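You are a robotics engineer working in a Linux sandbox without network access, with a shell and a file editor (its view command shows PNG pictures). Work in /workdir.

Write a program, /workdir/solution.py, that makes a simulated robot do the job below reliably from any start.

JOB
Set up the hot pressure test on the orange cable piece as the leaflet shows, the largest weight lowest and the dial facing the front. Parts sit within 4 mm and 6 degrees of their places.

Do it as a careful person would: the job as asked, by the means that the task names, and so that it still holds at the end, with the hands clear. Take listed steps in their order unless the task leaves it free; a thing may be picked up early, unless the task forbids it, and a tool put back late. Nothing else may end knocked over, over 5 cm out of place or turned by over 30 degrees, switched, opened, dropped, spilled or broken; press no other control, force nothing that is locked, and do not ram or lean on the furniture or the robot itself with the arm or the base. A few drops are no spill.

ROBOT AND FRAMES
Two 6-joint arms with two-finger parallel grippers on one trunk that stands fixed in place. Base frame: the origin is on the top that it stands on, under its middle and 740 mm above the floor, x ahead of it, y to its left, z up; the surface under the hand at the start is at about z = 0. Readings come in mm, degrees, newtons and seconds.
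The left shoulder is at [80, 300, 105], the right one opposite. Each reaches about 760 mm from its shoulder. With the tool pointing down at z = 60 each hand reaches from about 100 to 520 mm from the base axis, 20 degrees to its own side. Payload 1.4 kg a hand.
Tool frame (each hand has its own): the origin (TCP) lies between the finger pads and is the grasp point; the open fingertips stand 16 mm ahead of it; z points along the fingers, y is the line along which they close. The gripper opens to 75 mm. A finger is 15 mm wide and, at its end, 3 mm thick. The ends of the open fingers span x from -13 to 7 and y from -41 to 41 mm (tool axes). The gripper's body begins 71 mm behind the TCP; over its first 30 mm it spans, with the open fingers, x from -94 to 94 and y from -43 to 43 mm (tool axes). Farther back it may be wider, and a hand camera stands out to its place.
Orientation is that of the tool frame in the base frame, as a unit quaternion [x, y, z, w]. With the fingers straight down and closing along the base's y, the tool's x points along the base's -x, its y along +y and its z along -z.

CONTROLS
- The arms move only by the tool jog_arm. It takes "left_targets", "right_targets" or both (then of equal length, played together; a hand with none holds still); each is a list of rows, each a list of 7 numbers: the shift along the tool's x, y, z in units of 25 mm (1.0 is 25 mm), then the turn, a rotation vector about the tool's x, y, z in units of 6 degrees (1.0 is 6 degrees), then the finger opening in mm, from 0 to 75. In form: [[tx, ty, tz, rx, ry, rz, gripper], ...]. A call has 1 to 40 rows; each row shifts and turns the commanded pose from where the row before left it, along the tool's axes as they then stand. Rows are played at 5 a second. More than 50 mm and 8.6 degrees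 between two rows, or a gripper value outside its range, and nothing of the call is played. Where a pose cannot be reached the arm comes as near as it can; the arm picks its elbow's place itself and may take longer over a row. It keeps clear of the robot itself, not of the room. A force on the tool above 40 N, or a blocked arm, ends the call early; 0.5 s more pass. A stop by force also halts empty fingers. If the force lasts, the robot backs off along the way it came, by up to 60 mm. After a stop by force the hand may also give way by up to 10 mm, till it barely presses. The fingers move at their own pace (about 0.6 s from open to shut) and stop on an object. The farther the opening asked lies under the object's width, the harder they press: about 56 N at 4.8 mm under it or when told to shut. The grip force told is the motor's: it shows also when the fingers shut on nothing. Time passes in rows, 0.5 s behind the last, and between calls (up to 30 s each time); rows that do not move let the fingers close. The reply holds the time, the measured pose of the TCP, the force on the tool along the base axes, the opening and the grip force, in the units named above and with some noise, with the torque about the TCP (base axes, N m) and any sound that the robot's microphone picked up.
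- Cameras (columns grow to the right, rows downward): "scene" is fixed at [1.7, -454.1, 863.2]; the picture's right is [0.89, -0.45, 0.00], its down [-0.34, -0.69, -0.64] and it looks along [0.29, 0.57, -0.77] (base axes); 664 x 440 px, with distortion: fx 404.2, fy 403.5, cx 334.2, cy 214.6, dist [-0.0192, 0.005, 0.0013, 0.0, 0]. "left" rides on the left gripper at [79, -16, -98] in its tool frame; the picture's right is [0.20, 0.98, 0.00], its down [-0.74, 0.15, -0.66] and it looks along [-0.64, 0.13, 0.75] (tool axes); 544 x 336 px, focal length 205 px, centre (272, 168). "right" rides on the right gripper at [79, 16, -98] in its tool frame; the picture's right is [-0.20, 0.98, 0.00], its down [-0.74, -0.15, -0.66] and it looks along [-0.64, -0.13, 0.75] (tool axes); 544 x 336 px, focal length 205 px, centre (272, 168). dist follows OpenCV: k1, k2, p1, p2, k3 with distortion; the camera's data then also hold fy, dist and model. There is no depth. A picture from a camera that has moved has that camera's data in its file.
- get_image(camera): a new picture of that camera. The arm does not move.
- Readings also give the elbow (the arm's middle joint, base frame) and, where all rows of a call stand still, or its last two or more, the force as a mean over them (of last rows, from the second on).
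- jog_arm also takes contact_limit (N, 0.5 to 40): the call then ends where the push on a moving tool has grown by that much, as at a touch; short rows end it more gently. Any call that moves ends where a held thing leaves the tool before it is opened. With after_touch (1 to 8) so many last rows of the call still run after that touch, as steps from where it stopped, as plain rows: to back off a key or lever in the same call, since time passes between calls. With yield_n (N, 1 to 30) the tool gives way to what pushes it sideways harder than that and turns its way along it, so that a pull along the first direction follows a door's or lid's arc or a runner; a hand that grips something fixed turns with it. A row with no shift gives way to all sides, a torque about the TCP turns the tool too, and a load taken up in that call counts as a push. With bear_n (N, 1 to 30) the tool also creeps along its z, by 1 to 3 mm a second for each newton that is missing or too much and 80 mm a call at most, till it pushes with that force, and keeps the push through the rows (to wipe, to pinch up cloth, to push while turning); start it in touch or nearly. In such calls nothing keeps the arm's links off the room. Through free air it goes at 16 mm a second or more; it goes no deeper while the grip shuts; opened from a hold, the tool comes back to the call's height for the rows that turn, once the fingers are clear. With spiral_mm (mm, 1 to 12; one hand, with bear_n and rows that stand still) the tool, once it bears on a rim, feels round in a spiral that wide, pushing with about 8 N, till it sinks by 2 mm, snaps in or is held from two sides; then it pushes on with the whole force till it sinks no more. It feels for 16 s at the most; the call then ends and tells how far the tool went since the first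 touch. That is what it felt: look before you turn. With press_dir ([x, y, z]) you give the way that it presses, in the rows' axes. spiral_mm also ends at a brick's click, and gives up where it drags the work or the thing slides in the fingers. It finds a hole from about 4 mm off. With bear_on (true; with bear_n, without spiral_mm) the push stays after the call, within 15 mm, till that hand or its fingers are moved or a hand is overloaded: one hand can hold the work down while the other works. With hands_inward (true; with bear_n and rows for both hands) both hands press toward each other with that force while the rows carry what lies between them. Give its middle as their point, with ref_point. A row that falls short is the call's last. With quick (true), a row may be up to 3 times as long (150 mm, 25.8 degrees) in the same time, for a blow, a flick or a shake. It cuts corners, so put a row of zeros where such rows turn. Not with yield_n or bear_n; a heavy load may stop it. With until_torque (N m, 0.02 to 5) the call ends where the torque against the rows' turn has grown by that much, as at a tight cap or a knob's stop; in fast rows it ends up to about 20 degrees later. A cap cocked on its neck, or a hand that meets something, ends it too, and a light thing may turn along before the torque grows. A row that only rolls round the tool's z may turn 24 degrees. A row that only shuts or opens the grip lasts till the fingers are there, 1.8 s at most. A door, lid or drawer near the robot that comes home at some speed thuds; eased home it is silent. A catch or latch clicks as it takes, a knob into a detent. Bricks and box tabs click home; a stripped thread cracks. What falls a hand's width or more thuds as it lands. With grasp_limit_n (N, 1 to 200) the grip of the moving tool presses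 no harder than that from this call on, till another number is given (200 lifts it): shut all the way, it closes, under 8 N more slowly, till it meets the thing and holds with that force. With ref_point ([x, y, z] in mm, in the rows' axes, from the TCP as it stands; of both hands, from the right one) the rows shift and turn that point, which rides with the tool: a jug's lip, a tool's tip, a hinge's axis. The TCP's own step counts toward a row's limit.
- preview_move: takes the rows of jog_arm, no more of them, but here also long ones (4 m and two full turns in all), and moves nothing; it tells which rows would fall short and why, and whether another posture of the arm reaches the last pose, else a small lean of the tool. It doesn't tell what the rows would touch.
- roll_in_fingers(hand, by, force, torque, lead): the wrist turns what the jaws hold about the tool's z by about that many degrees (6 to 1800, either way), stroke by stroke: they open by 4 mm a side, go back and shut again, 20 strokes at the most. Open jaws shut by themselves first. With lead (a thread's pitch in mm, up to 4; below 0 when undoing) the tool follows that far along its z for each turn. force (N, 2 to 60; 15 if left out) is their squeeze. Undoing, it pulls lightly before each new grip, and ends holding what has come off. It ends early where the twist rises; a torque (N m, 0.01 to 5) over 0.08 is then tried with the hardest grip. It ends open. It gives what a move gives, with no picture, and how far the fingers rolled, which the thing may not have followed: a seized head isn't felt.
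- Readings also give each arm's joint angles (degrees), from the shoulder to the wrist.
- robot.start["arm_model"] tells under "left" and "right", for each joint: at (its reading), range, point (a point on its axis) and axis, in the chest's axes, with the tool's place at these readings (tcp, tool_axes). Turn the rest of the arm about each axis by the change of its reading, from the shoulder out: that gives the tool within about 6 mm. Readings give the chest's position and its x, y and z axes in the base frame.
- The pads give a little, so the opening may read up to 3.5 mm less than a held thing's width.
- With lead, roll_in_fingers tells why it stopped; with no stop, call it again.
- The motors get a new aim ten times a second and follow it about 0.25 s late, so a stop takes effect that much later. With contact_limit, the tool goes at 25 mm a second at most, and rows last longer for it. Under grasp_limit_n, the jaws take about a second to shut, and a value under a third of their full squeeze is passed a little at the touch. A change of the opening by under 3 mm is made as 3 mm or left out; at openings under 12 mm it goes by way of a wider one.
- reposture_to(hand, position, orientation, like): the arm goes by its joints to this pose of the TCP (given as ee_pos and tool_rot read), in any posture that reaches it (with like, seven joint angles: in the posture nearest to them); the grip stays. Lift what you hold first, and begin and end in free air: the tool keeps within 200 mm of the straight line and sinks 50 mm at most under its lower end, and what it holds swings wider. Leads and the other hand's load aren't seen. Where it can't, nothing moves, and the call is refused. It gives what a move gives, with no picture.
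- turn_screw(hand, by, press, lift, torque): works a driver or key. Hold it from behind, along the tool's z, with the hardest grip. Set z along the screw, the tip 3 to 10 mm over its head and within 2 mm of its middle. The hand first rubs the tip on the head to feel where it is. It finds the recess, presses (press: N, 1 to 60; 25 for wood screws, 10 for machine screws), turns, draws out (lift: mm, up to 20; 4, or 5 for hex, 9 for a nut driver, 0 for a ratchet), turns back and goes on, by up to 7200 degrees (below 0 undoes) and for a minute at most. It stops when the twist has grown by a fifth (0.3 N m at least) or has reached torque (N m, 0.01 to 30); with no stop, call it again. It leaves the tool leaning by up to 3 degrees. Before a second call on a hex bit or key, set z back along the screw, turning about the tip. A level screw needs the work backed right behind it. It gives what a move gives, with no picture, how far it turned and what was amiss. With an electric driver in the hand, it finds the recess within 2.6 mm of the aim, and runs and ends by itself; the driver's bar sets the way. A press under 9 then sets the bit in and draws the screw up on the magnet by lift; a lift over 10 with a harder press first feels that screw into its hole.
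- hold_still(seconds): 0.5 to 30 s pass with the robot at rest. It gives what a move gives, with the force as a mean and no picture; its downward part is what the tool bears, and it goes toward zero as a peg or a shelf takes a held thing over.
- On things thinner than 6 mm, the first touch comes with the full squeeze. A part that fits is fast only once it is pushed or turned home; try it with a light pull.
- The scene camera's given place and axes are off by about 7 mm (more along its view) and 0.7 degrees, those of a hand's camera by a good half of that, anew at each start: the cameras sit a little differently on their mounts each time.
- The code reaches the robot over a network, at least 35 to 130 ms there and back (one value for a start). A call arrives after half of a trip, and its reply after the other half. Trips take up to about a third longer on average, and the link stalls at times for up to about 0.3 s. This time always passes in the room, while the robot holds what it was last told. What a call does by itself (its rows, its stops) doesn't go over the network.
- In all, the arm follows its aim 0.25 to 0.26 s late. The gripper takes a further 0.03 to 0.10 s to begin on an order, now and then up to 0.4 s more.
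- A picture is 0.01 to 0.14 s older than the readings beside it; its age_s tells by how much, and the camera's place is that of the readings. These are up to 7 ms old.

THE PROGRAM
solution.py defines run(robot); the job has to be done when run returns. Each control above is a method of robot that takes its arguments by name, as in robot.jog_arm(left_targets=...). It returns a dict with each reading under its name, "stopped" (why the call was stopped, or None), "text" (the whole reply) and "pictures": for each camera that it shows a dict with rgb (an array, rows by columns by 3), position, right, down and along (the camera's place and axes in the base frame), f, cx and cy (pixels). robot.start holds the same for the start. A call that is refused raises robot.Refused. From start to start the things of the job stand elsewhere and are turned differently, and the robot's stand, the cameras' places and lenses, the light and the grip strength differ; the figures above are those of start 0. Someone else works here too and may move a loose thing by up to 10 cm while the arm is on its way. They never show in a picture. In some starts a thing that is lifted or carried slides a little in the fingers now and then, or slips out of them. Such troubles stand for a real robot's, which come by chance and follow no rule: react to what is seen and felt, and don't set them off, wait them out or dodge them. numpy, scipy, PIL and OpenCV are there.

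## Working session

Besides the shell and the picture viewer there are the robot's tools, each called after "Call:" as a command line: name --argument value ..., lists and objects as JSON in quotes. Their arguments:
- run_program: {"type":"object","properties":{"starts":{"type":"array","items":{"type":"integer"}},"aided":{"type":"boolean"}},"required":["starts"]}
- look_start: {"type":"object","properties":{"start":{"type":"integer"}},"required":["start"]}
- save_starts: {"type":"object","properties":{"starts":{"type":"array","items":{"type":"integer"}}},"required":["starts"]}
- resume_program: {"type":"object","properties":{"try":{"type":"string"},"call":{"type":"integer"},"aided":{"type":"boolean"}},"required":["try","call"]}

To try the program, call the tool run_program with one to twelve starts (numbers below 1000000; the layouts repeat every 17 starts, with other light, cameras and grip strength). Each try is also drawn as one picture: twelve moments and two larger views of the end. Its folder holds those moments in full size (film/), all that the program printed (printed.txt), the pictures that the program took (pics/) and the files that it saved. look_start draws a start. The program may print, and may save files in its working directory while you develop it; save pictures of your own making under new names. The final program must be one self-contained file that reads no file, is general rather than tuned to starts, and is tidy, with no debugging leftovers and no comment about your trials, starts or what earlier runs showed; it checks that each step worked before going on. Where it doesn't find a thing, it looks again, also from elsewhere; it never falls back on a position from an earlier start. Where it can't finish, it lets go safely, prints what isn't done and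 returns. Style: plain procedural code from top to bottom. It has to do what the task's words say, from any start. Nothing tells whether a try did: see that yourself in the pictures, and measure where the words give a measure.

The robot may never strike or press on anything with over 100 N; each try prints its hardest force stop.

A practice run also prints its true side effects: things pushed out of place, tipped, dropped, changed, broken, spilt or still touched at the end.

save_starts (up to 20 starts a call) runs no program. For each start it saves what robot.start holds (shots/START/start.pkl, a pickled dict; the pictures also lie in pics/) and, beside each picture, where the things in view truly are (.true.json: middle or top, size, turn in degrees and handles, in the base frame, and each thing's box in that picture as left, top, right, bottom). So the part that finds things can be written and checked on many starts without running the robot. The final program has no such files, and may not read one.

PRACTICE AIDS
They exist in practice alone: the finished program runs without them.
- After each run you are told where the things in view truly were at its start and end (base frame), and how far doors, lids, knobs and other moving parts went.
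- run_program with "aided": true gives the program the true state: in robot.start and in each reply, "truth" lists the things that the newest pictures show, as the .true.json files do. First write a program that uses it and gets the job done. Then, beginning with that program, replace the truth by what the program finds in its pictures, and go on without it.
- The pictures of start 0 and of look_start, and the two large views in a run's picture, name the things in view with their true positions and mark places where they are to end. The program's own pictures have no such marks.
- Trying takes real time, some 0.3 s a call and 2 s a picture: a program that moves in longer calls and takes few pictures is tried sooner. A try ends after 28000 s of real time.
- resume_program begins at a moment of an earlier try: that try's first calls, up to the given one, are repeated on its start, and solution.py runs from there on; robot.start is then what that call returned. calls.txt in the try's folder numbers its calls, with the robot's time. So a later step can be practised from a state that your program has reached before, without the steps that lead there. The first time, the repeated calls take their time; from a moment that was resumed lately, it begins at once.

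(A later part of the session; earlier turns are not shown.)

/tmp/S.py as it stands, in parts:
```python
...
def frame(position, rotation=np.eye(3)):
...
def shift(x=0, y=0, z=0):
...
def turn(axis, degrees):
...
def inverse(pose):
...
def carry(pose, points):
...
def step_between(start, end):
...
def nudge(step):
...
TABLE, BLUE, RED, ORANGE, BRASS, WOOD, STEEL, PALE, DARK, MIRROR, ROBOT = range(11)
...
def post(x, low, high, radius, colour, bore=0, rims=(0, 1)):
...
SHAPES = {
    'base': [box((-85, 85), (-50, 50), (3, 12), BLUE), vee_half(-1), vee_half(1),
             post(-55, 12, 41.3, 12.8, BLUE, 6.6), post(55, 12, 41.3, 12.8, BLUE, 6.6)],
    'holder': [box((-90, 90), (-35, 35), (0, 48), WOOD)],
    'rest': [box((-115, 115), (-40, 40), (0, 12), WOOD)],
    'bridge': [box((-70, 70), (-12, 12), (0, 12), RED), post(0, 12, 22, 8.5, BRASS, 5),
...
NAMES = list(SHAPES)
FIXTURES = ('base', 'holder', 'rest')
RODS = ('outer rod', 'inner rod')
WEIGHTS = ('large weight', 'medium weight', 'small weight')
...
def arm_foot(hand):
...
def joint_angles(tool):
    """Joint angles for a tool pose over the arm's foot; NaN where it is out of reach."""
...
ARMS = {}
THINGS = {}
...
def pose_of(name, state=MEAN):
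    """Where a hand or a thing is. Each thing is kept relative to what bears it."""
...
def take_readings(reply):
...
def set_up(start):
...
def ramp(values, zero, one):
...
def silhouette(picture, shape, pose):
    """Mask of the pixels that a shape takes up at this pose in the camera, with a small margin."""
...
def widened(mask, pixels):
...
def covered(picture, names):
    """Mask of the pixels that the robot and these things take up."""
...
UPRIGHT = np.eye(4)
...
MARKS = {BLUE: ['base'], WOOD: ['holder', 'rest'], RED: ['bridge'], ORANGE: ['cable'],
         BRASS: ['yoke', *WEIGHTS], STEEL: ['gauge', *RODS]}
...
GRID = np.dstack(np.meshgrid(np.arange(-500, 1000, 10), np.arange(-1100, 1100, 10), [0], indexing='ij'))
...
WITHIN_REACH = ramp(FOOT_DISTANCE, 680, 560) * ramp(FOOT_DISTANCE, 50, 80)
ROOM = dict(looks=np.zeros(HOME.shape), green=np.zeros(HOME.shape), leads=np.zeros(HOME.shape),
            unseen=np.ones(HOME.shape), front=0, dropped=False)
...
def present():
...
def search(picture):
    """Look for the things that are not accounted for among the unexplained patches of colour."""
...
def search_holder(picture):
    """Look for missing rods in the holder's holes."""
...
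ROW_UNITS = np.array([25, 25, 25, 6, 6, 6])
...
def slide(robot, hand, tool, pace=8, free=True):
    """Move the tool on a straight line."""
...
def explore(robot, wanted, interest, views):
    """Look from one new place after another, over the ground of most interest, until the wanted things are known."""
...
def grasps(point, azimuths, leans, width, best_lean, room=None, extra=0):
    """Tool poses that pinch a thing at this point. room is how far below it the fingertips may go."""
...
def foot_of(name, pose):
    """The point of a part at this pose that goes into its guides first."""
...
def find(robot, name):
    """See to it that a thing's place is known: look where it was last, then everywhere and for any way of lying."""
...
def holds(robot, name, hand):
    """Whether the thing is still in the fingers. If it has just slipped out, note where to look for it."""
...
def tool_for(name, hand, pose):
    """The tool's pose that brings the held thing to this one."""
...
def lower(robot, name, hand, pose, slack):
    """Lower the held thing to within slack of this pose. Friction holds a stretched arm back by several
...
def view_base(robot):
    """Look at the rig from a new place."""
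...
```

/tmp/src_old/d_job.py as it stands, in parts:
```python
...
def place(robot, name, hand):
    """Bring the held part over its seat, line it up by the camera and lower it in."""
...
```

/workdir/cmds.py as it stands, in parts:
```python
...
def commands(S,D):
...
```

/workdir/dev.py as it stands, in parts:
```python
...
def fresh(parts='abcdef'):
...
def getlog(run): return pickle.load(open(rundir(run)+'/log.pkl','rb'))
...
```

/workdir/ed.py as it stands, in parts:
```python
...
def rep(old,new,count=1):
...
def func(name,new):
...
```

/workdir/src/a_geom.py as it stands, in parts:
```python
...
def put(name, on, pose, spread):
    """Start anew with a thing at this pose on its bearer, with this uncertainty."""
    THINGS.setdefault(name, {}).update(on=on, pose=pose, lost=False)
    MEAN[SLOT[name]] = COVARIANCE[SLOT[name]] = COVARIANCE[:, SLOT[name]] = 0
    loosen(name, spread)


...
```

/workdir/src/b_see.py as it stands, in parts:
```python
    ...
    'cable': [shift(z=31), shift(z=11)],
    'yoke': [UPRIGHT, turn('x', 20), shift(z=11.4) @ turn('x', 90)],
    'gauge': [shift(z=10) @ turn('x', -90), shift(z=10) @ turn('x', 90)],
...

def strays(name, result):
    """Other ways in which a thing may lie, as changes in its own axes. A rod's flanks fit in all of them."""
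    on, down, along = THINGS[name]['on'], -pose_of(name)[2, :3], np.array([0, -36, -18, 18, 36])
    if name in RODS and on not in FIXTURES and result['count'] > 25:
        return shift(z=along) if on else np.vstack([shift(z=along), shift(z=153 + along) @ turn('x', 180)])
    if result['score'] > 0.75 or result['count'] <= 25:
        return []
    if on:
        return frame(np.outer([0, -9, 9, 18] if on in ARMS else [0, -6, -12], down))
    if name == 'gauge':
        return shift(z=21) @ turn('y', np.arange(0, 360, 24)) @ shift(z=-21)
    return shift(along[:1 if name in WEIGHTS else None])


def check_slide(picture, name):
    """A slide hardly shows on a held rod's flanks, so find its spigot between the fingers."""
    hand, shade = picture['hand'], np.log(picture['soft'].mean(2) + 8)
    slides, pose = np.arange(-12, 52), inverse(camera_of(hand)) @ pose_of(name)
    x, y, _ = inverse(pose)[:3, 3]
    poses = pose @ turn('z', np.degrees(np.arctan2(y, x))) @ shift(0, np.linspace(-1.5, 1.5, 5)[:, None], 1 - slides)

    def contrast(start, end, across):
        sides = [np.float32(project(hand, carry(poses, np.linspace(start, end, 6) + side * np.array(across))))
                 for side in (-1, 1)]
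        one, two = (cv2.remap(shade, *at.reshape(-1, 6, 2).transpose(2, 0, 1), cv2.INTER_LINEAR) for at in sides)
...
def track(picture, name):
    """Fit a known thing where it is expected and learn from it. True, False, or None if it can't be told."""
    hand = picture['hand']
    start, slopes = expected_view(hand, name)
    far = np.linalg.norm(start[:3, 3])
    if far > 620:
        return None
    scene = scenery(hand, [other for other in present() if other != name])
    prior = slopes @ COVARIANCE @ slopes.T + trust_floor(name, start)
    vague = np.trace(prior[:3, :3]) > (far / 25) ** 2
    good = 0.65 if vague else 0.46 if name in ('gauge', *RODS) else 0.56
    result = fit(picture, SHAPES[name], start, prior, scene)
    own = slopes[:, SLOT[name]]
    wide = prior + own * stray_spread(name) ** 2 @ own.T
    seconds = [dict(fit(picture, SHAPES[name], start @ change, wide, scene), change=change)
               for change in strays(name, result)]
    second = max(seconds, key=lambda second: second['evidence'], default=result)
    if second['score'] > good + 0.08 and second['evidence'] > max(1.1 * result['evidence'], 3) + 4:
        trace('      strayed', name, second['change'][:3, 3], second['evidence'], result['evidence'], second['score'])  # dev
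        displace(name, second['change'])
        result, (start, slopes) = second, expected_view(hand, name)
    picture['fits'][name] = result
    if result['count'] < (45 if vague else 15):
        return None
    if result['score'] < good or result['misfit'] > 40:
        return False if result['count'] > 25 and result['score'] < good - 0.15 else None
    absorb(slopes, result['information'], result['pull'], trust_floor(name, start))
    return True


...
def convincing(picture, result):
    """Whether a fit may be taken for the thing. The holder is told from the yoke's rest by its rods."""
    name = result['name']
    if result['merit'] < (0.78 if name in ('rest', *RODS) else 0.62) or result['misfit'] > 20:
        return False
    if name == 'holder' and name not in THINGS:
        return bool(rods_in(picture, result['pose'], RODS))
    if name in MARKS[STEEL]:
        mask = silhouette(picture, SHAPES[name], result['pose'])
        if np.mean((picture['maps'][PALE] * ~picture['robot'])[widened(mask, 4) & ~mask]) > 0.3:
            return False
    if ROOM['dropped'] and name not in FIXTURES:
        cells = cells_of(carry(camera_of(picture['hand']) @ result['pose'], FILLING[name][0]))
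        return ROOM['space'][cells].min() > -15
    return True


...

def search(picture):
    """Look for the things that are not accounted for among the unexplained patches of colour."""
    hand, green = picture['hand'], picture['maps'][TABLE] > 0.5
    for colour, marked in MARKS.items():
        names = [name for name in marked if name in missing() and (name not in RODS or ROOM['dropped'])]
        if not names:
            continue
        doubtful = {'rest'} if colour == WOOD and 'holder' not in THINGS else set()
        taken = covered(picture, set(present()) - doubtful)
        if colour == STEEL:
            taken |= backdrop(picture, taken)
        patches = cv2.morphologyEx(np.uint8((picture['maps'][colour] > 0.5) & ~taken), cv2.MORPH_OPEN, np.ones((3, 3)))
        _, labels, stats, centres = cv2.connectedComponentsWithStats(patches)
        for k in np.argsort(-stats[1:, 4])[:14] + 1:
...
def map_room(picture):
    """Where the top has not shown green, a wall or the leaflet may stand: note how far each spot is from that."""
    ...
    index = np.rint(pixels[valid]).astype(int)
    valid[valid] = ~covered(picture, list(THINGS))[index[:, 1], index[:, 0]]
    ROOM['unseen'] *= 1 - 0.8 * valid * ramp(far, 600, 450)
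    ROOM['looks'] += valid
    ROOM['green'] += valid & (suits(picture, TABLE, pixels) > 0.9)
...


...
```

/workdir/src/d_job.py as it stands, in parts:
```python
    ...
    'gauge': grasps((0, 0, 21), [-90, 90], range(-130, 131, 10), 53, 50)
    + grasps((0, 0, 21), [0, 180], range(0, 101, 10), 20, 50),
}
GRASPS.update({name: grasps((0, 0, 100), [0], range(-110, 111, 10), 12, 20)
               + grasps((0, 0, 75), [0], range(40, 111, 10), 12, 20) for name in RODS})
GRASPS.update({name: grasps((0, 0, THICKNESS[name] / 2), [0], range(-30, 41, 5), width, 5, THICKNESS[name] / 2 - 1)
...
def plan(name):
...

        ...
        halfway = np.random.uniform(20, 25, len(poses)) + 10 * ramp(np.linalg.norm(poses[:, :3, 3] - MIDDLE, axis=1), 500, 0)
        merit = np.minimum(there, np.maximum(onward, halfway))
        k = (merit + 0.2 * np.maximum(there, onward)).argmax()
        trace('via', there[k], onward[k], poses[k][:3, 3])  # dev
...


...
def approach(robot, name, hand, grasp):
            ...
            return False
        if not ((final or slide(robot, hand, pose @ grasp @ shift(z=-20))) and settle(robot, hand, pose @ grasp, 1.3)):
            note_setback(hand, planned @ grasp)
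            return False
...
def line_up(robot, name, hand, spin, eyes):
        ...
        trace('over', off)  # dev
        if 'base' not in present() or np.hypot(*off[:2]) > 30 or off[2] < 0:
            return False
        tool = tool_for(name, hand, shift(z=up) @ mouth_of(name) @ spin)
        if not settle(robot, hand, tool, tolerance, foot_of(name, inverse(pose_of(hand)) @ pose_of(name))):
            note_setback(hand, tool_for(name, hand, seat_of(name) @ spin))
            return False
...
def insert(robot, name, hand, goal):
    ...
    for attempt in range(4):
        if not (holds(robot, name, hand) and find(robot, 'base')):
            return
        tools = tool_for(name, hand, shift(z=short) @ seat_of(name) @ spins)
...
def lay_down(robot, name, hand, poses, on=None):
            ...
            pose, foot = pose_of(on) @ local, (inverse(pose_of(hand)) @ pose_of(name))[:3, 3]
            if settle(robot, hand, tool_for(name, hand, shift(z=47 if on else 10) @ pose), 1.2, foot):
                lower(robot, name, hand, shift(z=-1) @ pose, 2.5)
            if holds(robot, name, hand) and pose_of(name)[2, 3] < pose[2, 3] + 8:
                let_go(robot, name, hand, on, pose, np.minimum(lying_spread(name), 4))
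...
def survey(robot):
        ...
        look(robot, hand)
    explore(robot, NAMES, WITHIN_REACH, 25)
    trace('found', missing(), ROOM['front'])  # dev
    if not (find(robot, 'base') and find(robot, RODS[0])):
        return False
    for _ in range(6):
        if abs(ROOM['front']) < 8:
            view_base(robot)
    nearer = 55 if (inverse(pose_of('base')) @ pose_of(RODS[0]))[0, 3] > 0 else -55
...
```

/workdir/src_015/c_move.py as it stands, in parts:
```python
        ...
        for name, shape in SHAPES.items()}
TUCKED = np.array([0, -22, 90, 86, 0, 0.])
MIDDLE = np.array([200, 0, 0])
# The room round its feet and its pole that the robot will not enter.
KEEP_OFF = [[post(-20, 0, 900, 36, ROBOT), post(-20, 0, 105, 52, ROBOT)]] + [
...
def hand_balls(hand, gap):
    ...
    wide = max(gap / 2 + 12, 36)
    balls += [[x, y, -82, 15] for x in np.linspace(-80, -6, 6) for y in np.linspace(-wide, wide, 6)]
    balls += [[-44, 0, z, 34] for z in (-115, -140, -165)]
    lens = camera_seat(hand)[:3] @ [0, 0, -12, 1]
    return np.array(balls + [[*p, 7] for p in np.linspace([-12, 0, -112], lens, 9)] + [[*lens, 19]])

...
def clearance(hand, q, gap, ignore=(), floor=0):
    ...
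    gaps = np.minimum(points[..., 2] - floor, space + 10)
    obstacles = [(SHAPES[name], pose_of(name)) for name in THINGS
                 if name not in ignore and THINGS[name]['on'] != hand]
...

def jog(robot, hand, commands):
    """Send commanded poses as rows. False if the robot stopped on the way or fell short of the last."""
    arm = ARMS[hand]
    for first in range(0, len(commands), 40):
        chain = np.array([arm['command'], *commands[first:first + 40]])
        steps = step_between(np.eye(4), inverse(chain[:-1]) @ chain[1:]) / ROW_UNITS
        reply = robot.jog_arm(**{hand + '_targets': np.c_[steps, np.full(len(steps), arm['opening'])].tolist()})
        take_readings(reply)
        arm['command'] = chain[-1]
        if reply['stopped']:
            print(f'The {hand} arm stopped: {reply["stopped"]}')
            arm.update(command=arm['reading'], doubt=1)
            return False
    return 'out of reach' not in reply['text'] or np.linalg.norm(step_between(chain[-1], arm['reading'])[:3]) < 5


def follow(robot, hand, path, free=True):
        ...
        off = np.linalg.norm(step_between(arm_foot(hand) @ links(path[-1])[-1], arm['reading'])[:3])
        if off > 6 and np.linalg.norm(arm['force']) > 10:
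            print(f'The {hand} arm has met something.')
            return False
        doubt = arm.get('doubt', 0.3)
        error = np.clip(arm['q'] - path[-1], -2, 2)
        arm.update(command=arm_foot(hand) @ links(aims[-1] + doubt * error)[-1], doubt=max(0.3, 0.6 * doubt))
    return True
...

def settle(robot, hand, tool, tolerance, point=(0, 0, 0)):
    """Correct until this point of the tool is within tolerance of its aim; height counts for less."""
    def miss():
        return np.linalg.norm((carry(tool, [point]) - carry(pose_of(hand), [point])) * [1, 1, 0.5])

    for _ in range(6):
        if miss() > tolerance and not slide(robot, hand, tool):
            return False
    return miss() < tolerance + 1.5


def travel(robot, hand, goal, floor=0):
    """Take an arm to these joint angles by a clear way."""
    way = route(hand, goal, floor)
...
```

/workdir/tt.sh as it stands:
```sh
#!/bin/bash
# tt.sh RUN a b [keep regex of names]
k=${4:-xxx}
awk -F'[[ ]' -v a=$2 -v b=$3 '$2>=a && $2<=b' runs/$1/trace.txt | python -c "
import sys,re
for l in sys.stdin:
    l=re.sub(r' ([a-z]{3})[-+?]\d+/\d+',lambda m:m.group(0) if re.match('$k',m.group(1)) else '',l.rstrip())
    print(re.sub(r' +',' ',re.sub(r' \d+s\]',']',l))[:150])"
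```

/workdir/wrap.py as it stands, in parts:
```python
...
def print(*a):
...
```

View /workdir/v/a.png

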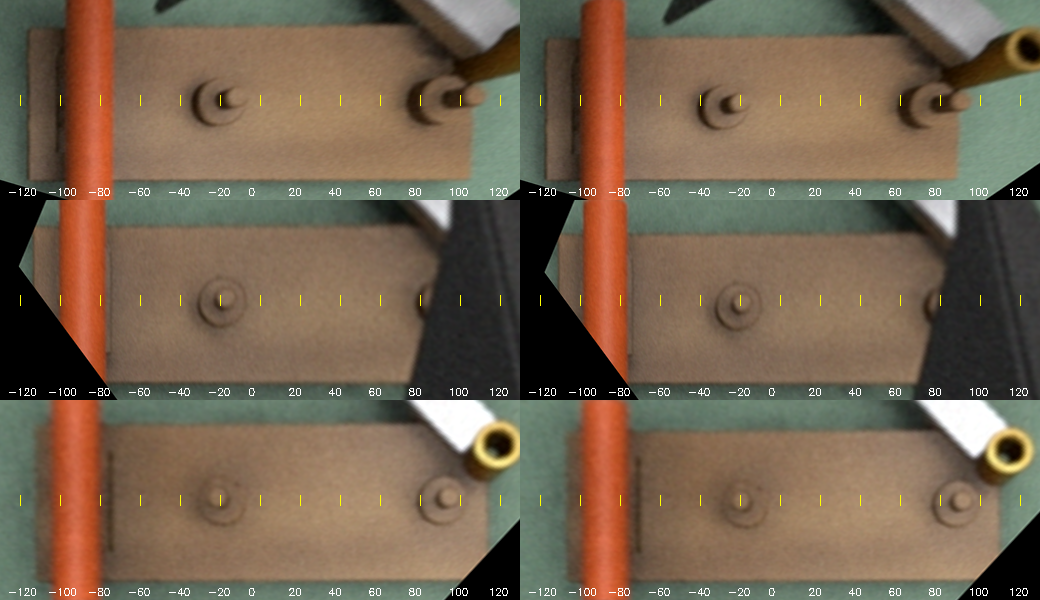

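```bash
cd /workdir; ./tt.sh 016_start4 32 92 'out|bas' | grep -v "pick\|direct"; echo; ./tt.sh 016_start11 26 60 'out|bas'| grep -v "pick\|direct"; echo; ./tt.sh 016_start20 86 114 'cab|bas'| grep -v "pick\|direct"
```

```text
[33] look 13 r out?90/40
[35] look 14 r out?90/40
[35] insert outer rod merit 26.73
[37] look 15 r bas+90/147 out+96/67
[37] over [-11. -6.9 8.8 -2.6 3.4 0.4]
[44] look 16 r bas+91/131 out+91/73
[44] over [-0.5 -2.2 6.6 -0.5 0.4 -0.2]
[51] lag [ 3.6 2.5 12.1] [-2.6 -0.7 4.6]
[51] PRINT The outer rod did not go in.
[53] look 17 r bas+91/91 out+89/80
[53] insert outer rod merit 26.7
[55] look 18 r bas+92/82 out+92/79
[56] watch [ 38.7 -128.6 294.8] [ 0.4 -0.8 -0.5] [ 0.9 0.4 -0. ]
[57] look 19 l bas+82/193 out+84/60
[57] over [-2.6 -1. 22.5 -0.2 0.2 0. ]
[59] look 20 l bas+83/193 out+96/63
[60] look 21 r bas+91/111 out+91/79
[60] over [-0.3 0.1 12.3 -0. 0.1 0.1]
[67] lag [ 4.5 3.4 13. ] [-2.2 -0.5 5.2]
[67] PRINT The outer rod did not go in.
[69] look 22 r bas+97/55 out+87/83
[69] insert outer rod merit 26.7
[72] look 23 r bas+93/80 out+89/83
[73] watch [ 160.4 -111. 243. ] [ 0.2 -0.9 -0.4] [ 0.9 0.4 -0. ]
[74] look 24 l bas+88/155 out+71/59
[74] over [-1. -1.6 23.7 -0.9 1.6 -0.1]
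[77] look 25 l bas+86/155 out+76/61
[78] look 26 r bas+95/95 out+89/80
[78] over [ 1.1 -1.7 9.4 -0.2 -0. -0.4]
[85] lag [-0.3 0.5 -0.4] [0.4 0.3 0.7]
[86] look 27 l bas+85/159 out+88/49
[86] entered [-0.4 0.7 -0.4]
[87] lag [0.3 0.7 1.8] [-0.9 -1.5 3.5]
[88] look 28 l bas+86/158 out+84/40
[88] down [ 0.2 0.6 0.6 -0.1 0.1 0.1] [-0.9 -1.5 3.5]
[92] look 29 r bas+92/99 out+79/89
[92] seated? outer rod [ 0.4 0.7 0.3 -0.1 0.3 0.1]
[92] plan inner rod right 12 base lean 51.11

[28] look 11 l bas+94/155 out+99/67
[28] over [ 2.2 -4.8 20.1 -0.1 0.3 -0.1]
[33] look 12 l bas+94/185 out+97/67
[33] over [-0.7 -0.5 8.6 0. 0.3 0.3]
[40] lag [-0.3 1. 12.9] [ 1.6 -2.4 5.4]
[40] PRINT The outer rod did not go in.
[42] look 13 l bas+86/165 out+99/67
[42] insert outer rod merit 26.81
[44] look 14 l bas+94/163 out+99/67
[44] over [ 0.1 0.2 26.5 -0.5 -0.4 -0.1]
[47] look 15 l bas+96/184 out+98/67
[47] over [-1.3 0.6 10.1 0.2 0.3 0.3]
[52] lag [ 1.9 -1. 1.1] [ 3.2 -2.1 -1. ]
[53] lag [ 1.7 -1.2 4.6] [ 2.6 -3.1 2. ]
[54] lag [ 2.2 -1.2 3.8] [ 0.8 -1.6 3.4]
[55] lag [ 2.7 -1.4 3.4] [ 2.2 -3. 6.6]
[56] look 16 l bas+81/217 out+95/42
[56] down [ 1.9 -2.3 3.5 -1.1 -0.9 0.1] [ 2.2 -3. 6.6]
[60] look 17 l bas+89/150 out+99/80
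[60] seated? outer rod [ 2. -2.8 -1.6 -1.2 -0.6 0.1]
[60] plan inner rod left 12 base lean 19.82

[87] look 27 r bas+87/351 cab+81/41
[87] over [-0.7 -1.3 22.1 -0.2 0.4 0.3]
[89] look 28 r bas+85/336 cab+90/40
[89] over [-0.3 -0.4 8.6 0.1 0.4 0.1]
[95] PRINT The cable did not go in.
[97] look 29 r bas+87/348 cab+93/40
[97] insert cable merit 18.67
[99] look 30 r bas+85/332 cab+92/39
[100] watch [-118.8 -107.6 212.9] [ 0.2 -0.9 -0.5] [ 1. -0.1 -0. ]
[101] look 31 l bas+85/155 cab+99/47
[101] over [-1.7 1. 26.1 -0.1 -0. -0.6]
[103] look 32 l bas+82/115 cab+96/46
[104] look 33 r bas+83/311 cab+88/41
[104] over [-0.2 -0.9 10.1 -0.2 -0. -0. ]
[109] lag [-0.1 0.2 1.2] [-0.7 0. 1.6]
[110] look 34 l bas+83/119 cab+98/33
[110] down [-0.1 0.2 0.3 -0.1 -0. 0. ] [-0.7 0. 1.6]
[114] look 35 r bas+85/273 cab+99/94
[114] seated? cable [-0.2 0.1 -0.3 -0.1 0.2 0.1]
[114] plan yoke right 10 base lean 30.07
```

```bash
cd /workdir; ./tt.sh 016_start4 226 376 'lar|med|sma|yok' | grep -v "direct"
```

```text
[226] look 61 r yok+85/214
[226] seated? yoke [ 0.7 -1.3 0.7 -0.4 1.3 -0.6]
[226] plan large weight right 52 base lean 30.85
[230] look 62 r yok+86/56 lar+99/77 med+93/62
[230] pick large weight off [ 0. 0. -0. -0. 0. 0.1] to go [-23.7 31.2 -68.9 -1.2 1.9 -0.4]
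[238] plan large weight right 52 base lean 29.56
[241] look 63 r lar+99/79 med+96/57 sma+93/19
[241] pick large weight off [ 0.1 -0.1 0. -0. -0. 0. ] to go [ 34.3 -17.8 -63.8 -0. 0. -0.1]
[249] look 64 r lar+99/93 med+92/76
[249] pick large weight off [ 0.3 -0.2 -0. -0.1 -0. 0.2] to go [ 2.8 -0.4 -1.8 -0.2 -0.2 -0.1]
[256] gap 51.0 52
[258] look 65 r lar+99/65 med+96/73
[260] look 66 r lar+98/65 med+97/73
[262] look 67 r lar+98/65 med+95/74
[262] insert large weight merit 11.08
[266] look 68 r yok+89/88 lar+99/76 med+95/43 sma+98/22
[266] over [ 2.5 -6.3 7.3 -0.1 1.2 -0.6]
[272] PRINT The large weight did not go in.
[274] look 69 r yok+83/56 lar+94/82 med+95/43 sma+93/22
[274] insert large weight merit -1.96
[276] look 70 r yok+93/42 lar+80/82 med+95/42
[276] over [21.9 7.4 34.8 2.8 -5.7 -0. ]
[280] look 71 r yok+92/97 lar+99/84 med+94/45 sma+98/23
[280] over [ 0.7 0.5 7.4 -0.1 0.1 0. ]
[282] lag [ 0. 0.3 -1.2] [4.3 1.4 0.3]
[283] lag [-0.1 0.5 -2. ] [ 1.5 0.7 -0.6]
[284] lag [-0.5 0.9 0.7] [ 8.3 2.3 -0.4]
[285] look 72 r yok+76/173 lar+98/84 med+99/52
[285] down [ 1.3 0.6 -0.3 0. 0.6 0.1] [ 8.3 2.3 -0.4]
[289] strayed gauge [0. 0. 0.] 48.52 28.07 0.88
[289] look 73 r yok+86/148 lar+99/65 med+96/41 sma+98/22
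[289] seated? large weight [ 1.4 -0.5 -1. 0.2 0.7 0.1]
[289] plan medium weight left 42 base lean 39.71
[292] look 74 l yok+85/138 lar+98/43 med+97/69
[292] pick medium weight off [-0. -0. 0. 0. 0.1 0. ] to go [ 39.1 -27.6 -56.6 -0.2 0.2 -0.2]
[300] look 75 l yok+76/141 med+96/94
[300] pick medium weight off [-0. -0.1 0. 0.1 0.1 -0. ] to go [-0.1 2.1 -0.8 0.4 0.4 0.3]
[304] gap 40.6 42
[306] look 76 l yok+83/179 lar+95/20 med+99/64
[308] look 77 l yok+81/172 lar+87/28 med+99/64
[308] insert medium weight merit 17.07
[311] strayed gauge [-18.2 0. 31.5] 44.64 29.24 0.93
[311] look 78 l yok+87/213 lar+98/97 med+94/62
[311] over [ 1.7 -0.2 14. 1.4 0.9 0.3]
[317] look 79 l yok+79/225 lar+95/104 med+96/61
[317] over [ 1.4 -1.7 9.6 -0.2 0.2 -0. ]
[323] PRINT The medium weight did not go in.
[325] look 80 l yok+90/204 lar+96/91 med+97/60
[325] insert medium weight merit 17.92
[327] strayed gauge [12.3 0. 38. ] 37.02 20.18 0.83
[327] look 81 l yok+88/174 lar+96/94 med+99/59
[328] watch [-134.3 -80.1 266.9] [ 0.5 0.7 -0.5] [ 0.4 -0.9 -0. ]
[329] look 82 r yok+88/124 lar+86/55
[329] over [-1.5 0.7 22. 0.1 0.5 0.1]
[332] look 83 r yok+88/119 lar+86/55
[333] strayed base [18. 0. 0.] 32.22 22.99 0.77
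[333] look 84 l yok+87/208 lar+89/99 med+99/59
[333] over [-0.2 -1. 9.5 -0.3 0. 0. ]
[340] lag [ 1.2 -1.2 0.2] [ 4.2 -1.3 0.2]
[341] strayed large weight [ 0. 0. -0.] 18.2 12.88 0.85
[341] look 85 r yok+88/103 lar+85/44
[341] entered [ 1.1 -1.6 0.2]
[342] lag [ 2.5 -1.2 0.9] [ 4.7 -1.5 1.3]
[343] look 86 r yok+81/100 lar+73/22
[343] down [ 2.5 -1.2 -0.1 -0.3 -0.6 -0. ] [ 4.7 -1.5 1.3]
[347] look 87 l yok+83/184 lar+80/59 med+78/37
[347] seated? medium weight [ 0.8 -1.2 -0.9 0. -1.1 0. ]
[347] plan small weight left 32 base lean 34.51
[351] look 88 l sma+97/51
[351] pick small weight off [-0.1 -0. 0. 0.1 0. 0.1] to go [-32.7 -28.8 -63.2 0.7 0.9 0.3]
[359] plan small weight left 32 base lean 34.57
[361] look 89 l sma+99/51
[361] pick small weight off [ 0.1 -0. 0. 0.1 0. 0. ] to go [-18.5 -36.2 -59.3 0.8 -0.9 0.5]
[369] strayed gauge [0. 0. 0.] 12.46 7.08 0.71
[369] look 90 l sma+98/73
[369] pick small weight off [ 0. -0. 0. -0. 0. -0.1] to go [ 3.3 -1.8 -0.1 -0.4 -0.6 -0.5]
[376] plan small weight right 32 base lean 35.29
```

```bash
cd /workdir; export OMP_NUM_THREADS=1; cat > cmd.py <<'E'
from dev import *
# cmd.py RUN a-b,c-d : exact command vs reading, in joints
S=fresh();D=getlog(sys.argv[1]);spans=[tuple(map(int,s.split('-'))) for s in sys.argv[2].split(',')]
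S.set_up(D['start']);C={h:S.ARMS[h]['reading'].copy() for h in S.SIDE};np.set_printoptions(precision=2,suppress=True,linewidth=200,sign=' ',floatmode='fixed')
last={}
for n,k,r,i in D['log']:
    if n!='jog_arm':continue
    h='left' if 'left_targets' in k else 'right';R=np.array(k[h+'_targets']);q0=S.joint_angles(S.inverse(S.arm_foot(h))@C[h]);r0=S.ARMS[h]['q'];p0=S.ARMS[h]['reading'][:3,3]
    for row in R: C[h]=C[h]@S.nudge(row[:6]*S.ROW_UNITS)
    S.take_readings(r);q=S.joint_angles(S.inverse(S.arm_foot(h))@C[h])
    for a,b in spans:
        if i==a: print('q',S.ARMS[h]['q'].round())
        if a<=i<=b: print(i,h[0],len(R),'dc',(q-q0)[:5],'dq',(S.ARMS[h]['q']-r0)[:5],'c-r',(q-S.ARMS[h]['q'])[:5],'dp',(S.ARMS[h]['reading'][:3,3]-p0).round(1))
E
python cmd.py 016_start4 45-50,231-237,318-323,352-358; python cmd.py 016_start20 90-95
```

```text
q [ 41.00   3.00 115.00   3.00  -9.00   7.00]
45 r 2 dc [ 0.07  0.46  1.82 -2.23  0.27] dq [ 0.03  0.02  0.99 -1.04  0.06] c-r [-0.13 -0.35 -0.03 -2.16  0.28] dp [-1.00 -0.20 -4.20]
46 r 2 dc [-0.08 -0.01 -0.24 -0.23  0.04] dq [ 0.06 -0.04  0.42 -0.95 -0.05] c-r [-0.27 -0.32 -0.69 -1.44  0.37] dp [ 0.50  0.90  0.20]
47 r 2 dc [-0.06  0.07 -0.45  0.58  0.09] dq [-0.21  0.04 -0.16  0.23  0.55] c-r [-0.12 -0.29 -0.99 -1.08 -0.09] dp [ 0.20 -0.10  0.00]
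48 r 2 dc [ 0.16 -0.06  0.12 -0.16 -0.50] dq [ 0.11 -0.01  0.08 -0.13 -0.71] c-r [-0.07 -0.34 -0.96 -1.11  0.12] dp [ 0.60 -0.90  0.00]
49 r 2 dc [-0.06  0.02 -0.13  0.10  0.60] dq [ 0.01 -0.02  0.09 -0.18  0.30] c-r [-0.14 -0.30 -1.18 -0.82  0.43] dp [-0.40  0.80  0.00]
50 r 2 dc [-0.01  0.04 -0.16  0.19 -0.19] dq [ 0.00 -0.01 -0.02  0.02  0.00] c-r [-0.15 -0.26 -1.32 -0.66  0.24] dp [ 0.00  0.00  0.10]
q [  36.00   19.00  115.00   41.00   33.00   99.00]
231 r 9 dc [  4.97   4.78   5.86 -13.86  -0.25] dq [  4.96   5.11   5.54 -13.17   0.02] c-r [ 0.23  0.17  0.48 -0.13 -0.56] dp [-12.50  26.30 -48.30]
232 r 4 dc [ 1.78  2.08  1.87 -4.50 -0.41] dq [ 1.82  1.68  2.05 -4.31 -0.60] c-r [ 0.19  0.56  0.31 -0.33 -0.38] dp [ -6.80   6.70 -17.60]
233 r 2 dc [-0.15 -0.12  0.16  0.74  0.46] dq [-0.07  0.00  0.08 -0.00  0.06] c-r [ 0.11  0.44  0.39  0.42  0.02] dp [ 0.20 -0.30 -0.20]
234 r 2 dc [ 0.08  0.06  0.08  0.11 -0.02] dq [ 0.01  0.04 -0.06  0.07 -0.00] c-r [ 0.18  0.46  0.53  0.45  0.01] dp [-0.10  0.00  0.00]
235 r 2 dc [ 0.03 -0.01  0.21  0.04  0.03] dq [-0.02  0.04  0.03  0.13  0.04] c-r [ 0.23  0.42  0.71  0.37 -0.00] dp [-0.30 -0.30 -0.30]
236 r 2 dc [ 0.05 -0.01  0.12 -0.03 -0.01] dq [-0.01  0.07 -0.06  0.06  0.08] c-r [ 0.28  0.33  0.89  0.28 -0.09] dp [-0.10  0.10  0.00]
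237 r 2 dc [ 0.04 -0.09  0.19 -0.01 -0.07] dq [ 0.02 -0.09  0.09 -0.08 -0.08] c-r [ 0.31  0.33  0.99  0.35 -0.08] dp [ 0.00 -0.10  0.00]
q [-27.00  42.00  44.00  70.00 -37.00  54.00]
318 l 2 dc [-0.09 -2.31  4.99 -2.85  0.59] dq [-0.13 -1.22  4.42 -2.19  0.28] c-r [ 0.15 -2.19  1.25 -1.55 -0.38] dp [ -3.00   1.20 -11.00]
319 l 2 dc [-0.01 -0.17 -0.08 -0.06 -0.18] dq [-0.04 -0.53  0.50 -0.47  0.06] c-r [ 0.18 -1.83  0.68 -1.15 -0.63] dp [-0.30 -0.20  2.30]
320 l 2 dc [ 0.04  0.33 -0.52  0.26 -0.07] dq [ 0.02  0.33 -0.69  0.44 -0.04] c-r [ 0.20 -1.83  0.85 -1.33 -0.65] dp [ 0.50 -0.10  0.50]
321 l 2 dc [-0.01 -0.47  0.74 -0.41  0.02] dq [-0.03 -1.07  1.94 -1.43  0.00] c-r [ 0.22 -1.23 -0.34 -0.31 -0.64] dp [-0.60  0.00  0.30]
322 l 2 dc [ 0.02  1.23 -1.40  1.04 -0.02] dq [ 0.04  0.17 -0.85  0.83  0.04] c-r [ 0.20 -0.17 -0.89 -0.10 -0.70] dp [-0.50  0.80  2.10]
323 l 2 dc [-0.03  0.16 -0.20 -0.32 -0.06] dq [-0.06  0.27 -1.15  0.11 -0.14] c-r [ 0.23 -0.28  0.05 -0.54 -0.62] dp [ 1.90 -1.90  4.00]
q [-40.00 -18.00 141.00  58.00 -36.00  98.00]
352 l 9 dc [-10.56  -0.35  10.71 -17.52  -1.56] dq [-10.79  -1.34  11.41 -17.89  -1.26] c-r [ 0.14  0.55  0.39 -0.44 -0.77] dp [-24.50 -24.20 -45.50]
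353 l 4 dc [-3.77  1.38  3.46 -6.44 -0.43] dq [-3.37  1.21  2.71 -5.57  0.01] c-r [-0.26  0.72  1.14 -1.31 -1.21] dp [ -7.70  -6.60 -14.50]
354 l 2 dc [-0.10 -0.72  0.17  0.47 -0.25] dq [-0.09 -0.33  0.15 -0.05  0.00] c-r [-0.28  0.33  1.16 -0.80 -1.45] dp [-0.30 -0.10  0.30]
355 l 2 dc [-0.06  0.57 -0.01  0.06 -0.25] dq [-0.01  0.15 -0.04  0.02 -0.04] c-r [-0.33  0.75  1.19 -0.76 -1.66] dp [-0.20  0.00 -0.20]
356 l 2 dc [-0.08 -0.20  0.16  0.01 -0.24] dq [-0.04 -0.19  0.09 -0.07  0.04] c-r [-0.37  0.73  1.26 -0.68 -1.94] dp [ 0.00  0.00  0.10]
357 l 2 dc [-0.06  0.36  0.01  0.09 -0.25] dq [ 0.14  0.30 -0.14  0.17 -0.15] c-r [-0.57  0.79  1.41 -0.77 -2.03] dp [ 0.00  0.00 -0.10]
358 l 2 dc [-0.17 -0.47  0.26 -0.11 -0.20] dq [-0.26 -0.31  0.14 -0.26  0.15] c-r [-0.48  0.63  1.52 -0.63 -2.39] dp [-0.20 -0.30  0.10]
q [ 74.00  13.00 107.00  41.00 -42.00  71.00]
90 r 2 dc [ 0.15  0.41  0.94 -1.27 -0.18] dq [-0.06  0.66  1.01 -1.37  0.08] c-r [ 0.33  0.04  0.34 -0.43 -1.17] dp [ 0.10 -0.20 -8.10]
91 r 2 dc [ 0.13 -0.84 -0.60  0.54 -0.18] dq [ 0.14 -0.04 -0.06  0.18 -0.42] c-r [ 0.32 -0.75 -0.20 -0.07 -0.93] dp [ 0.10 -0.30  1.00]
92 r 2 dc [-0.05  0.02  0.04 -0.12  0.27] dq [ 0.05 -0.04  0.07 -0.47 -0.04] c-r [ 0.23 -0.69 -0.23  0.27 -0.62] dp [ 0.20  1.40  0.40]
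93 r 2 dc [-0.01  0.03 -0.10  0.41  0.01] dq [ 0.07  0.03 -0.05  0.08 -0.02] c-r [ 0.15 -0.69 -0.28  0.60 -0.59] dp [-0.40  0.20  0.00]
94 r 2 dc [-0.04 -0.09  0.02  0.05  0.01] dq [-0.07 -0.07 -0.06 -0.01  0.04] c-r [ 0.17 -0.71 -0.21  0.66 -0.62] dp [ 0.40  0.20  0.70]
95 r 2 dc [ 0.06  0.08  0.05  0.11 -0.05] dq [ 0.09  0.05 -0.10  1.26  0.04] c-r [ 0.15 -0.68 -0.07 -0.50 -0.71] dp [-1.80 -3.60 -1.10]
```

```bash
cd /workdir; export OMP_NUM_THREADS=1; python - <<'E'
from dev import *
for d in sorted(glob.glob('runs/01[56]_*')):
    D=getlog(d[5:]);F=[];G=[]
    for n,k,r,i in D['log']:
        if n!='jog_arm':continue
        h='left' if 'left_targets' in k else 'right';R=np.array(k[h+'_targets'])
        if len(R)>=10 and r[h+'_ee_pos'][2]>120 and R[-1,6]>0: F.append(r[h+'_wrist_force'])
        if len(R)==2 and R[-1,6]>0: G.append(r[h+'_wrist_force'])
    F=np.array(F);G=np.array(G).reshape(-1,3);print(d[5:],len(F),'free: z max',F[:,2].max(),'norm',np.percentile(np.linalg.norm(F,axis=1),[50,95,100]).round(1),'settle z',np.percentile(G[:,2],[50,90,100]).round(1) if len(G) else '')
E
```

```text
015_start10 29 free: z max 2.5 norm [1.9 3.6 3.9] settle z [0.2 0.9 1.7]
015_start14 31 free: z max 2.8 norm [2.  3.2 3.8] settle z [0.2 2.  3.6]
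015_start2 33 free: z max 1.9 norm [1.8 3.9 5.6] settle z [0.6 2.7 4. ]
015_start3 89 free: z max 2.4 norm [2.  4.1 5.9] settle z [0.4 2.4 3.6]
015_start4 39 free: z max 2.1 norm [1.8 3.2 4.1] settle z [0.  0.9 1. ]
015_start5 45 free: z max 2.9 norm [2.2 3.5 3.8] settle z [0.1 1.  1.8]
016_start0 35 free: z max 3.6 norm [1.9 3.8 4.6] settle z [0.1 0.9 1.4]
016_start11 31 free: z max 1.6 norm [1.6 2.4 3.2] settle z [0.4 2.4 2.6]
016_start20 33 free: z max 2.3 norm [1.7 3.7 4.9] settle z [-0.2  1.2  1.9]
016_start4 62 free: z max 2.1 norm [1.7 3.9 8.4] settle z [1.6 6.8 8.1]
016_start5 21 free: z max 1.6 norm [1.8 3.3 3.7] settle z [-0.3  0.8  1.2]
016_start6 49 free: z max 2.4 norm [1.9 3.3 3.9] settle z 
016_start8 30 free: z max 2.0 norm [1.8 3.3 5.5] settle z [0.1 1.  1.9]
016_start9 37 free: z max 3.3 norm [1.9 3.6 4.3] settle z [0.  0.7 1.1]
```

```bash
cd /workdir; cp -r src src_016; cat > e.py <<'E'
from ed import *
# 1 unseen
rep("""    valid[valid] = ~covered(picture, list(THINGS))[index[:, 1], index[:, 0]]
    ROOM['unseen'] *= 1 - 0.8 * valid * ramp(far, 600, 450)
""","""    ROOM['unseen'] *= 1 - 0.35 * valid * ramp(far, 600, 450)
    valid[valid] = ~covered(picture, list(THINGS))[index[:, 1], index[:, 0]]
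    ROOM['unseen'] *= 1 - 0.7 * valid * ramp(far, 600, 450)
""")
# 2 ring
rep("""    if name in MARKS[STEEL]:
        mask = silhouette(picture, SHAPES[name], result['pose'])
        if np.mean((picture['maps'][PALE] * ~picture['robot'])[widened(mask, 4) & ~mask]) > 0.3:
            return False
""","""    if name in MARKS[STEEL] + MARKS[BRASS]:
        alike = picture['maps'][[PALE] if name in MARKS[STEEL] else [BRASS, WOOD]].max(0) * ~covered(picture, present())
        mask = silhouette(picture, SHAPES[name], result['pose'])
        if np.mean(alike[widened(mask, 4) & ~mask]) > 0.3:
            return False
""")
# 3 gauge grasps
rep("""    + grasps((0, 0, 21), [0, 180], range(0, 101, 10), 20, 50),
}""","""    + grasps((0, 0, 21), [0, 180], range(0, 101, 10), 20, 50)
    + [(shift(z=21) @ turn('y', skew) @ pose, width, cost) for skew in (-55, -30, 30, 55)
       for pose, width, cost in grasps((0, 0, 0), [-90, 90], (65, 90, 115), 53, 90, extra=12)],
}""")
# 4 strays
func('strays','''
def strays(name, result):
    """Other ways in which a thing may lie, as changes in its own axes. A rod's flanks fit in all of them."""
    on, pose, along = THINGS[name]['on'], pose_of(name), np.array([0, -36, -18, 18, 36])
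    changes = []
    if result['count'] <= 25:
        return changes
    if name in RODS and on not in FIXTURES:
        changes += [*shift(z=along)] if on else [*shift(z=along), *shift(z=153 + along) @ turn('x', 180)]
    elif result['score'] > 0.75:
        pass
    elif on:
        changes += [*frame(np.outer([0, -9, 9, 18] if on in ARMS else [0, -6, -12], -pose[2, :3]))]
    elif name == 'gauge':
        changes += [*shift(z=21) @ turn('y', np.arange(0, 360, 24)) @ shift(z=-21)]
    else:
        changes += [*shift(along[:1 if name in WEIGHTS else None])]
    if name == 'yoke' and on is None and pose[2, 2] < 0.5:
        changes += [shift(z=37) @ turn('x', 180)]
    if on in ARMS and result['score'] < 0.6:
        in_hand, angles = inverse(pose_of(on)) @ pose, np.array([-24, -16, -8, 8, 16, 24])
        changes += [*inverse(in_hand) @ turn('y', 2 * angles) @ in_hand, *turn('z', angles)]
    return changes
''')
rep("""    second = max(seconds, key=lambda second: second['evidence'], default=result)
    if second['score'] > good + 0.08 and second['evidence'] > max(1.1 * result['evidence'], 3) + 4:
""","""    second = max((s for s in seconds if s['score'] > good + 0.08 and s['misfit'] < 20),
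                 key=lambda s: s['evidence'], default=result)
    if second['evidence'] > max(1.1 * result['evidence'], 3) + (4 if name in RODS or result['score'] < good else 9):
""")
rep("    if second['evidence'] > max(1.1 * result['evidence'], 3) + (4","    if second['evidence'] > max(1.1 * result['evidence'], 3) + (4")
# 5 sightings
rep("THINGS.setdefault(name, {}).update(on=on, pose=pose, lost=False)","THINGS.setdefault(name, {}).update(on=on, pose=pose, lost=False, sightings=0, misses=0)")
rep("""    search(picture)
    search_holder(picture)
""","""    search(picture)
    search_holder(picture)
    for name in (name for name in seen if name in THINGS and seen[name] is not None):
        THINGS[name]['sightings'] += seen[name]
        THINGS[name]['misses'] = 0 if seen[name] else THINGS[name]['misses'] + 1
""")
# 6 pegs, body
rep("""# The room round its feet""","""# The rest has two pegs, at either end.
BULK = dict(SHAPES, rest=SHAPES['rest'] + [post(x, 12, 34, 9, WOOD) for x in (-90, -20, 20, 90)])
# The room round its feet""")
rep("obstacles = [(SHAPES[name], pose_of(name)) for name in THINGS","obstacles = [(BULK[name], pose_of(name)) for name in THINGS")
rep("[[x, y, -82, 15] for x","[[x, y, -82, 19] for x")
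rep("[[-44, 0, z, 34] for z","[[-44, 0, z, 37] for z")
rep("[[*p, 7] for p in np.linspace([-12, 0, -112], lens, 9)] + [[*lens, 19]]","[[*p, 10] for p in np.linspace([-12, 0, -112], lens, 9)] + [[*lens, 22]]")
# 7 short rows
func('jog','''
def jog(robot, hand, commands):
    """Send commanded poses as rows. False if the robot stopped on the way or a row fell short."""
    arm = ARMS[hand]
    for first in range(0, len(commands), 40):
        chain = np.array([arm['command'], *commands[first:first + 40]])
        steps = step_between(np.eye(4), inverse(chain[:-1]) @ chain[1:]) / ROW_UNITS
        reply = robot.jog_arm(**{hand + '_targets': np.c_[steps, np.full(len(steps), arm['opening'])].tolist()})
        take_readings(reply)
        arm['command'] = chain[-1]
        if reply['stopped'] or 'out of reach' in reply['text']:
            print(f'The {hand} arm stopped:', reply['stopped'] or 'out of reach')
            arm.update(command=arm['reading'], doubt=1)
            return False
    return True
''')
rep("""        if off > 6 and np.linalg.norm(arm['force']) > 10:
            print(f'The {hand} arm has met something.')
            return False
""","""        if off > 6 and np.linalg.norm(arm['force']) > 10:
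            print(f'The {hand} arm has met something.')
            return False
        if arm['force'][2] > 5:
            return True
""")
rep("TUCKED = np.array([0, -22, 90, 86, 0, 0.])","TUCKED = np.array([0, -22, 90, 84, 0, 0.])")
func('settle','''
def settle(robot, hand, tool, tolerance, point=(0, 0, 0)):
    """Correct until this point of the tool is within tolerance of its aim. Gives the miss; height counts for less."""
    def miss():
        return np.linalg.norm((carry(tool, [point]) - carry(pose_of(hand), [point])) * [1, 1, 0.5])

    for attempt in range(9):
        if miss() < tolerance + 0.25 * max(attempt - 3, 0) or (attempt and ARMS[hand]['force'][2] > 5):
            break
        if not slide(robot, hand, tool):
            return np.inf
    return miss()
''')
rep("""        if not ((final or slide(robot, hand, pose @ grasp @ shift(z=-20))) and settle(robot, hand, pose @ grasp, 1.3)):
""","""        if not (final or slide(robot, hand, pose @ grasp @ shift(z=-20))) or settle(robot, hand, pose @ grasp, 1.3) > 4:
""")
rep("""        if 'base' not in present() or np.hypot(*off[:2]) > 30 or off[2] < 0:
""","""        if 'base' not in present() or THINGS[name]['misses'] > 1 or np.hypot(*off[:2]) > 30 or off[2] < 0:
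""")
rep("""        if not settle(robot, hand, tool, tolerance, foot_of(name, inverse(pose_of(hand)) @ pose_of(name))):
""","""        if settle(robot, hand, tool, tolerance, foot_of(name, inverse(pose_of(hand)) @ pose_of(name))) > 4 * tolerance:
""")
rep("""        if not (holds(robot, name, hand) and find(robot, 'base')):
""","""        if not (holds(robot, name, hand) and find(robot, 'base')) or THINGS[name]['misses'] > 3:
""")
# 8 lay down
rep("""            if settle(robot, hand, tool_for(name, hand, shift(z=47 if on else 10) @ pose), 1.2, foot):
                lower(robot, name, hand, shift(z=-1) @ pose, 2.5)
""","""            if settle(robot, hand, tool_for(name, hand, shift(z=47 if on else 10) @ pose), 1.2, foot) < (3 if on else 8):
                lower(robot, name, hand, shift(z=-3) @ pose, 1.5)
""")
rep("'yoke': [UPRIGHT, turn('x', 20),","'yoke': [UPRIGHT, turn('x', 23),")
rep("""        merit = np.minimum(there, np.maximum(onward, halfway))
""","""        shaky = (name == 'yoke') & (poses[:, 2, 2] > 0.5)
        merit = np.minimum(there, np.maximum(onward, halfway)) * (1 - 0.3 * shaky)
""")
# confirm
rep("""    explore(robot, NAMES, WITHIN_REACH, 25)
""","""    explore(robot, NAMES, WITHIN_REACH, 25)
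    for name in NAMES * 2:
        if name in present() and THINGS[name]['sightings'] < 2:
            view(robot, name)
    explore(robot, NAMES, WITHIN_REACH, 10)
""")
func('view_base','''
def view(robot, name):
    """Look at a thing from a new place."""
    ROOM['unseen'][:] = 1
    explore(robot, [None], ramp(np.linalg.norm(GRID - pose_of(name)[:3, 3], axis=2), 130, 60), 1)
''')
rep("view_base(robot)","view(robot, 'base')",0)
E
python e.py; cat sim.py; cat rp.py
```

```text
from dev import *
def world(s,seed=0):
    S=fresh();st=pickle.load(open(f'shots/{s}/start.pkl','rb'));S.set_up(st);T=truth_of(s);rnd=np.random.default_rng(seed)
    for n in S.NAMES:
        if n in S.RODS:
            continue
        ts=[t for t in T if t['name']==TN[n]]
        if not ts: print('no',n);continue
        t=ts[0];lie=np.eye(4)
        if n=='gauge': lie=S.turn('x',-90 if s!=3 else 90)
        if n=='yoke': lie=S.turn('x',t['tilt'])
        R=S.turn('z',t['yaw']+(180*rnd.integers(2) if n=='gauge' else 0))@lie;e=S.corners(S.SHAPES[n]);c=(e.min(0)+e.max(0))/2
        p=np.array(t['centre'],float)-R[:3,:3]@c
        if n in('rest','base'): p[2]=0
        S.put(n,None,S.frame(p)@R,np.zeros(6))
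    for n,x in zip(S.RODS,(-60,-10)): S.put(n,'holder',S.shift(x,0,6),np.zeros(6))
    G=S.GRID;blocked=np.zeros(G.shape[:2],bool)
    for t in T:
        if t['name']=='leaflet':
            L=S.carry(S.inverse(S.frame([*t['centre'][:2],0])@S.turn('z',t['yaw'])),G);blocked|=((abs(L[...,0])<220)&(L[...,1]>-96))|(L[...,1]>130)
    blocked|=(G[...,0]<-60)
    S.ROOM['space']=10*(S.distance_transform_edt(~blocked)-S.distance_transform_edt(blocked));S.ROOM['front']=1;S.ROOM['green']=1.*~blocked
    for h in S.SIDE: S.ARMS[h]['q']=S.TUCKED+0
    nearer = 55 if (S.inverse(S.pose_of('base')) @ S.pose_of(S.RODS[0]))[0, 3] > 0 else -55
    S.SOCKETS.update(zip(S.RODS, (-nearer, nearer)))
    return S
def tilt(T): return np.degrees(np.arccos(-T[2,2]))
if __name__=='__main__':
  for s in map(int,sys.argv[1].split(',')):
    S=world(s,int(sys.argv[2]) if len(sys.argv)>2 else 0);out=[];t0=time.time();tr=[];S.trace=lambda *a:tr.append(a)
    for n in S.SEATS:
        if n not in S.THINGS: continue
        o=n[:3]+':'
        for it in range(4):
            tr.clear();p=S.plan(n)
            if p is None: o+='-----(%d)'%tr[0][2];break
            h,g,w,goal,on=p;final=on=='base' and np.allclose(goal,S.seat_of(n))
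            o+='%s%s%.0f/%.0f%s'%(h[0],'' if final else '>seat' if on else '>top',tr[0][3] if tr[0][3]>0 else 0,tilt(goal@g),'B' if w==17 else '')
            if final: break
            o+=',';S.put(n,on,S.inverse(S.pose_of(on))@goal,np.zeros(6))
        out.append(o)
        S.put(n,'base',S.inverse(S.pose_of('base'))@S.seat_of(n),np.zeros(6))
    print(s,' '.join(out),'%.0fs'%(time.time()-t0),flush=True)
from dev import *
# python rp.py RUN k0 k1 : replay looks in sequence from the state at k0 (no grasp changes in between unless state reloaded)
S=fresh();D=getlog(sys.argv[1]);S.trace=print
for k in map(int,sys.argv[2].split(',')):
    h,rgb=at_look(S,D,k);p=S.interpret(h,rgb)
    print(k,h[0],' '.join('%s%s%.0f/%d'%(n[:3],{True:'+',False:'-',None:'?'}[v],100*p['fits'][n]['score'],p['fits'][n]['count']) for n,v in p['seen'].items() if n in p['fits'] and (v is not None or p['fits'][n]['count']>14)))
```

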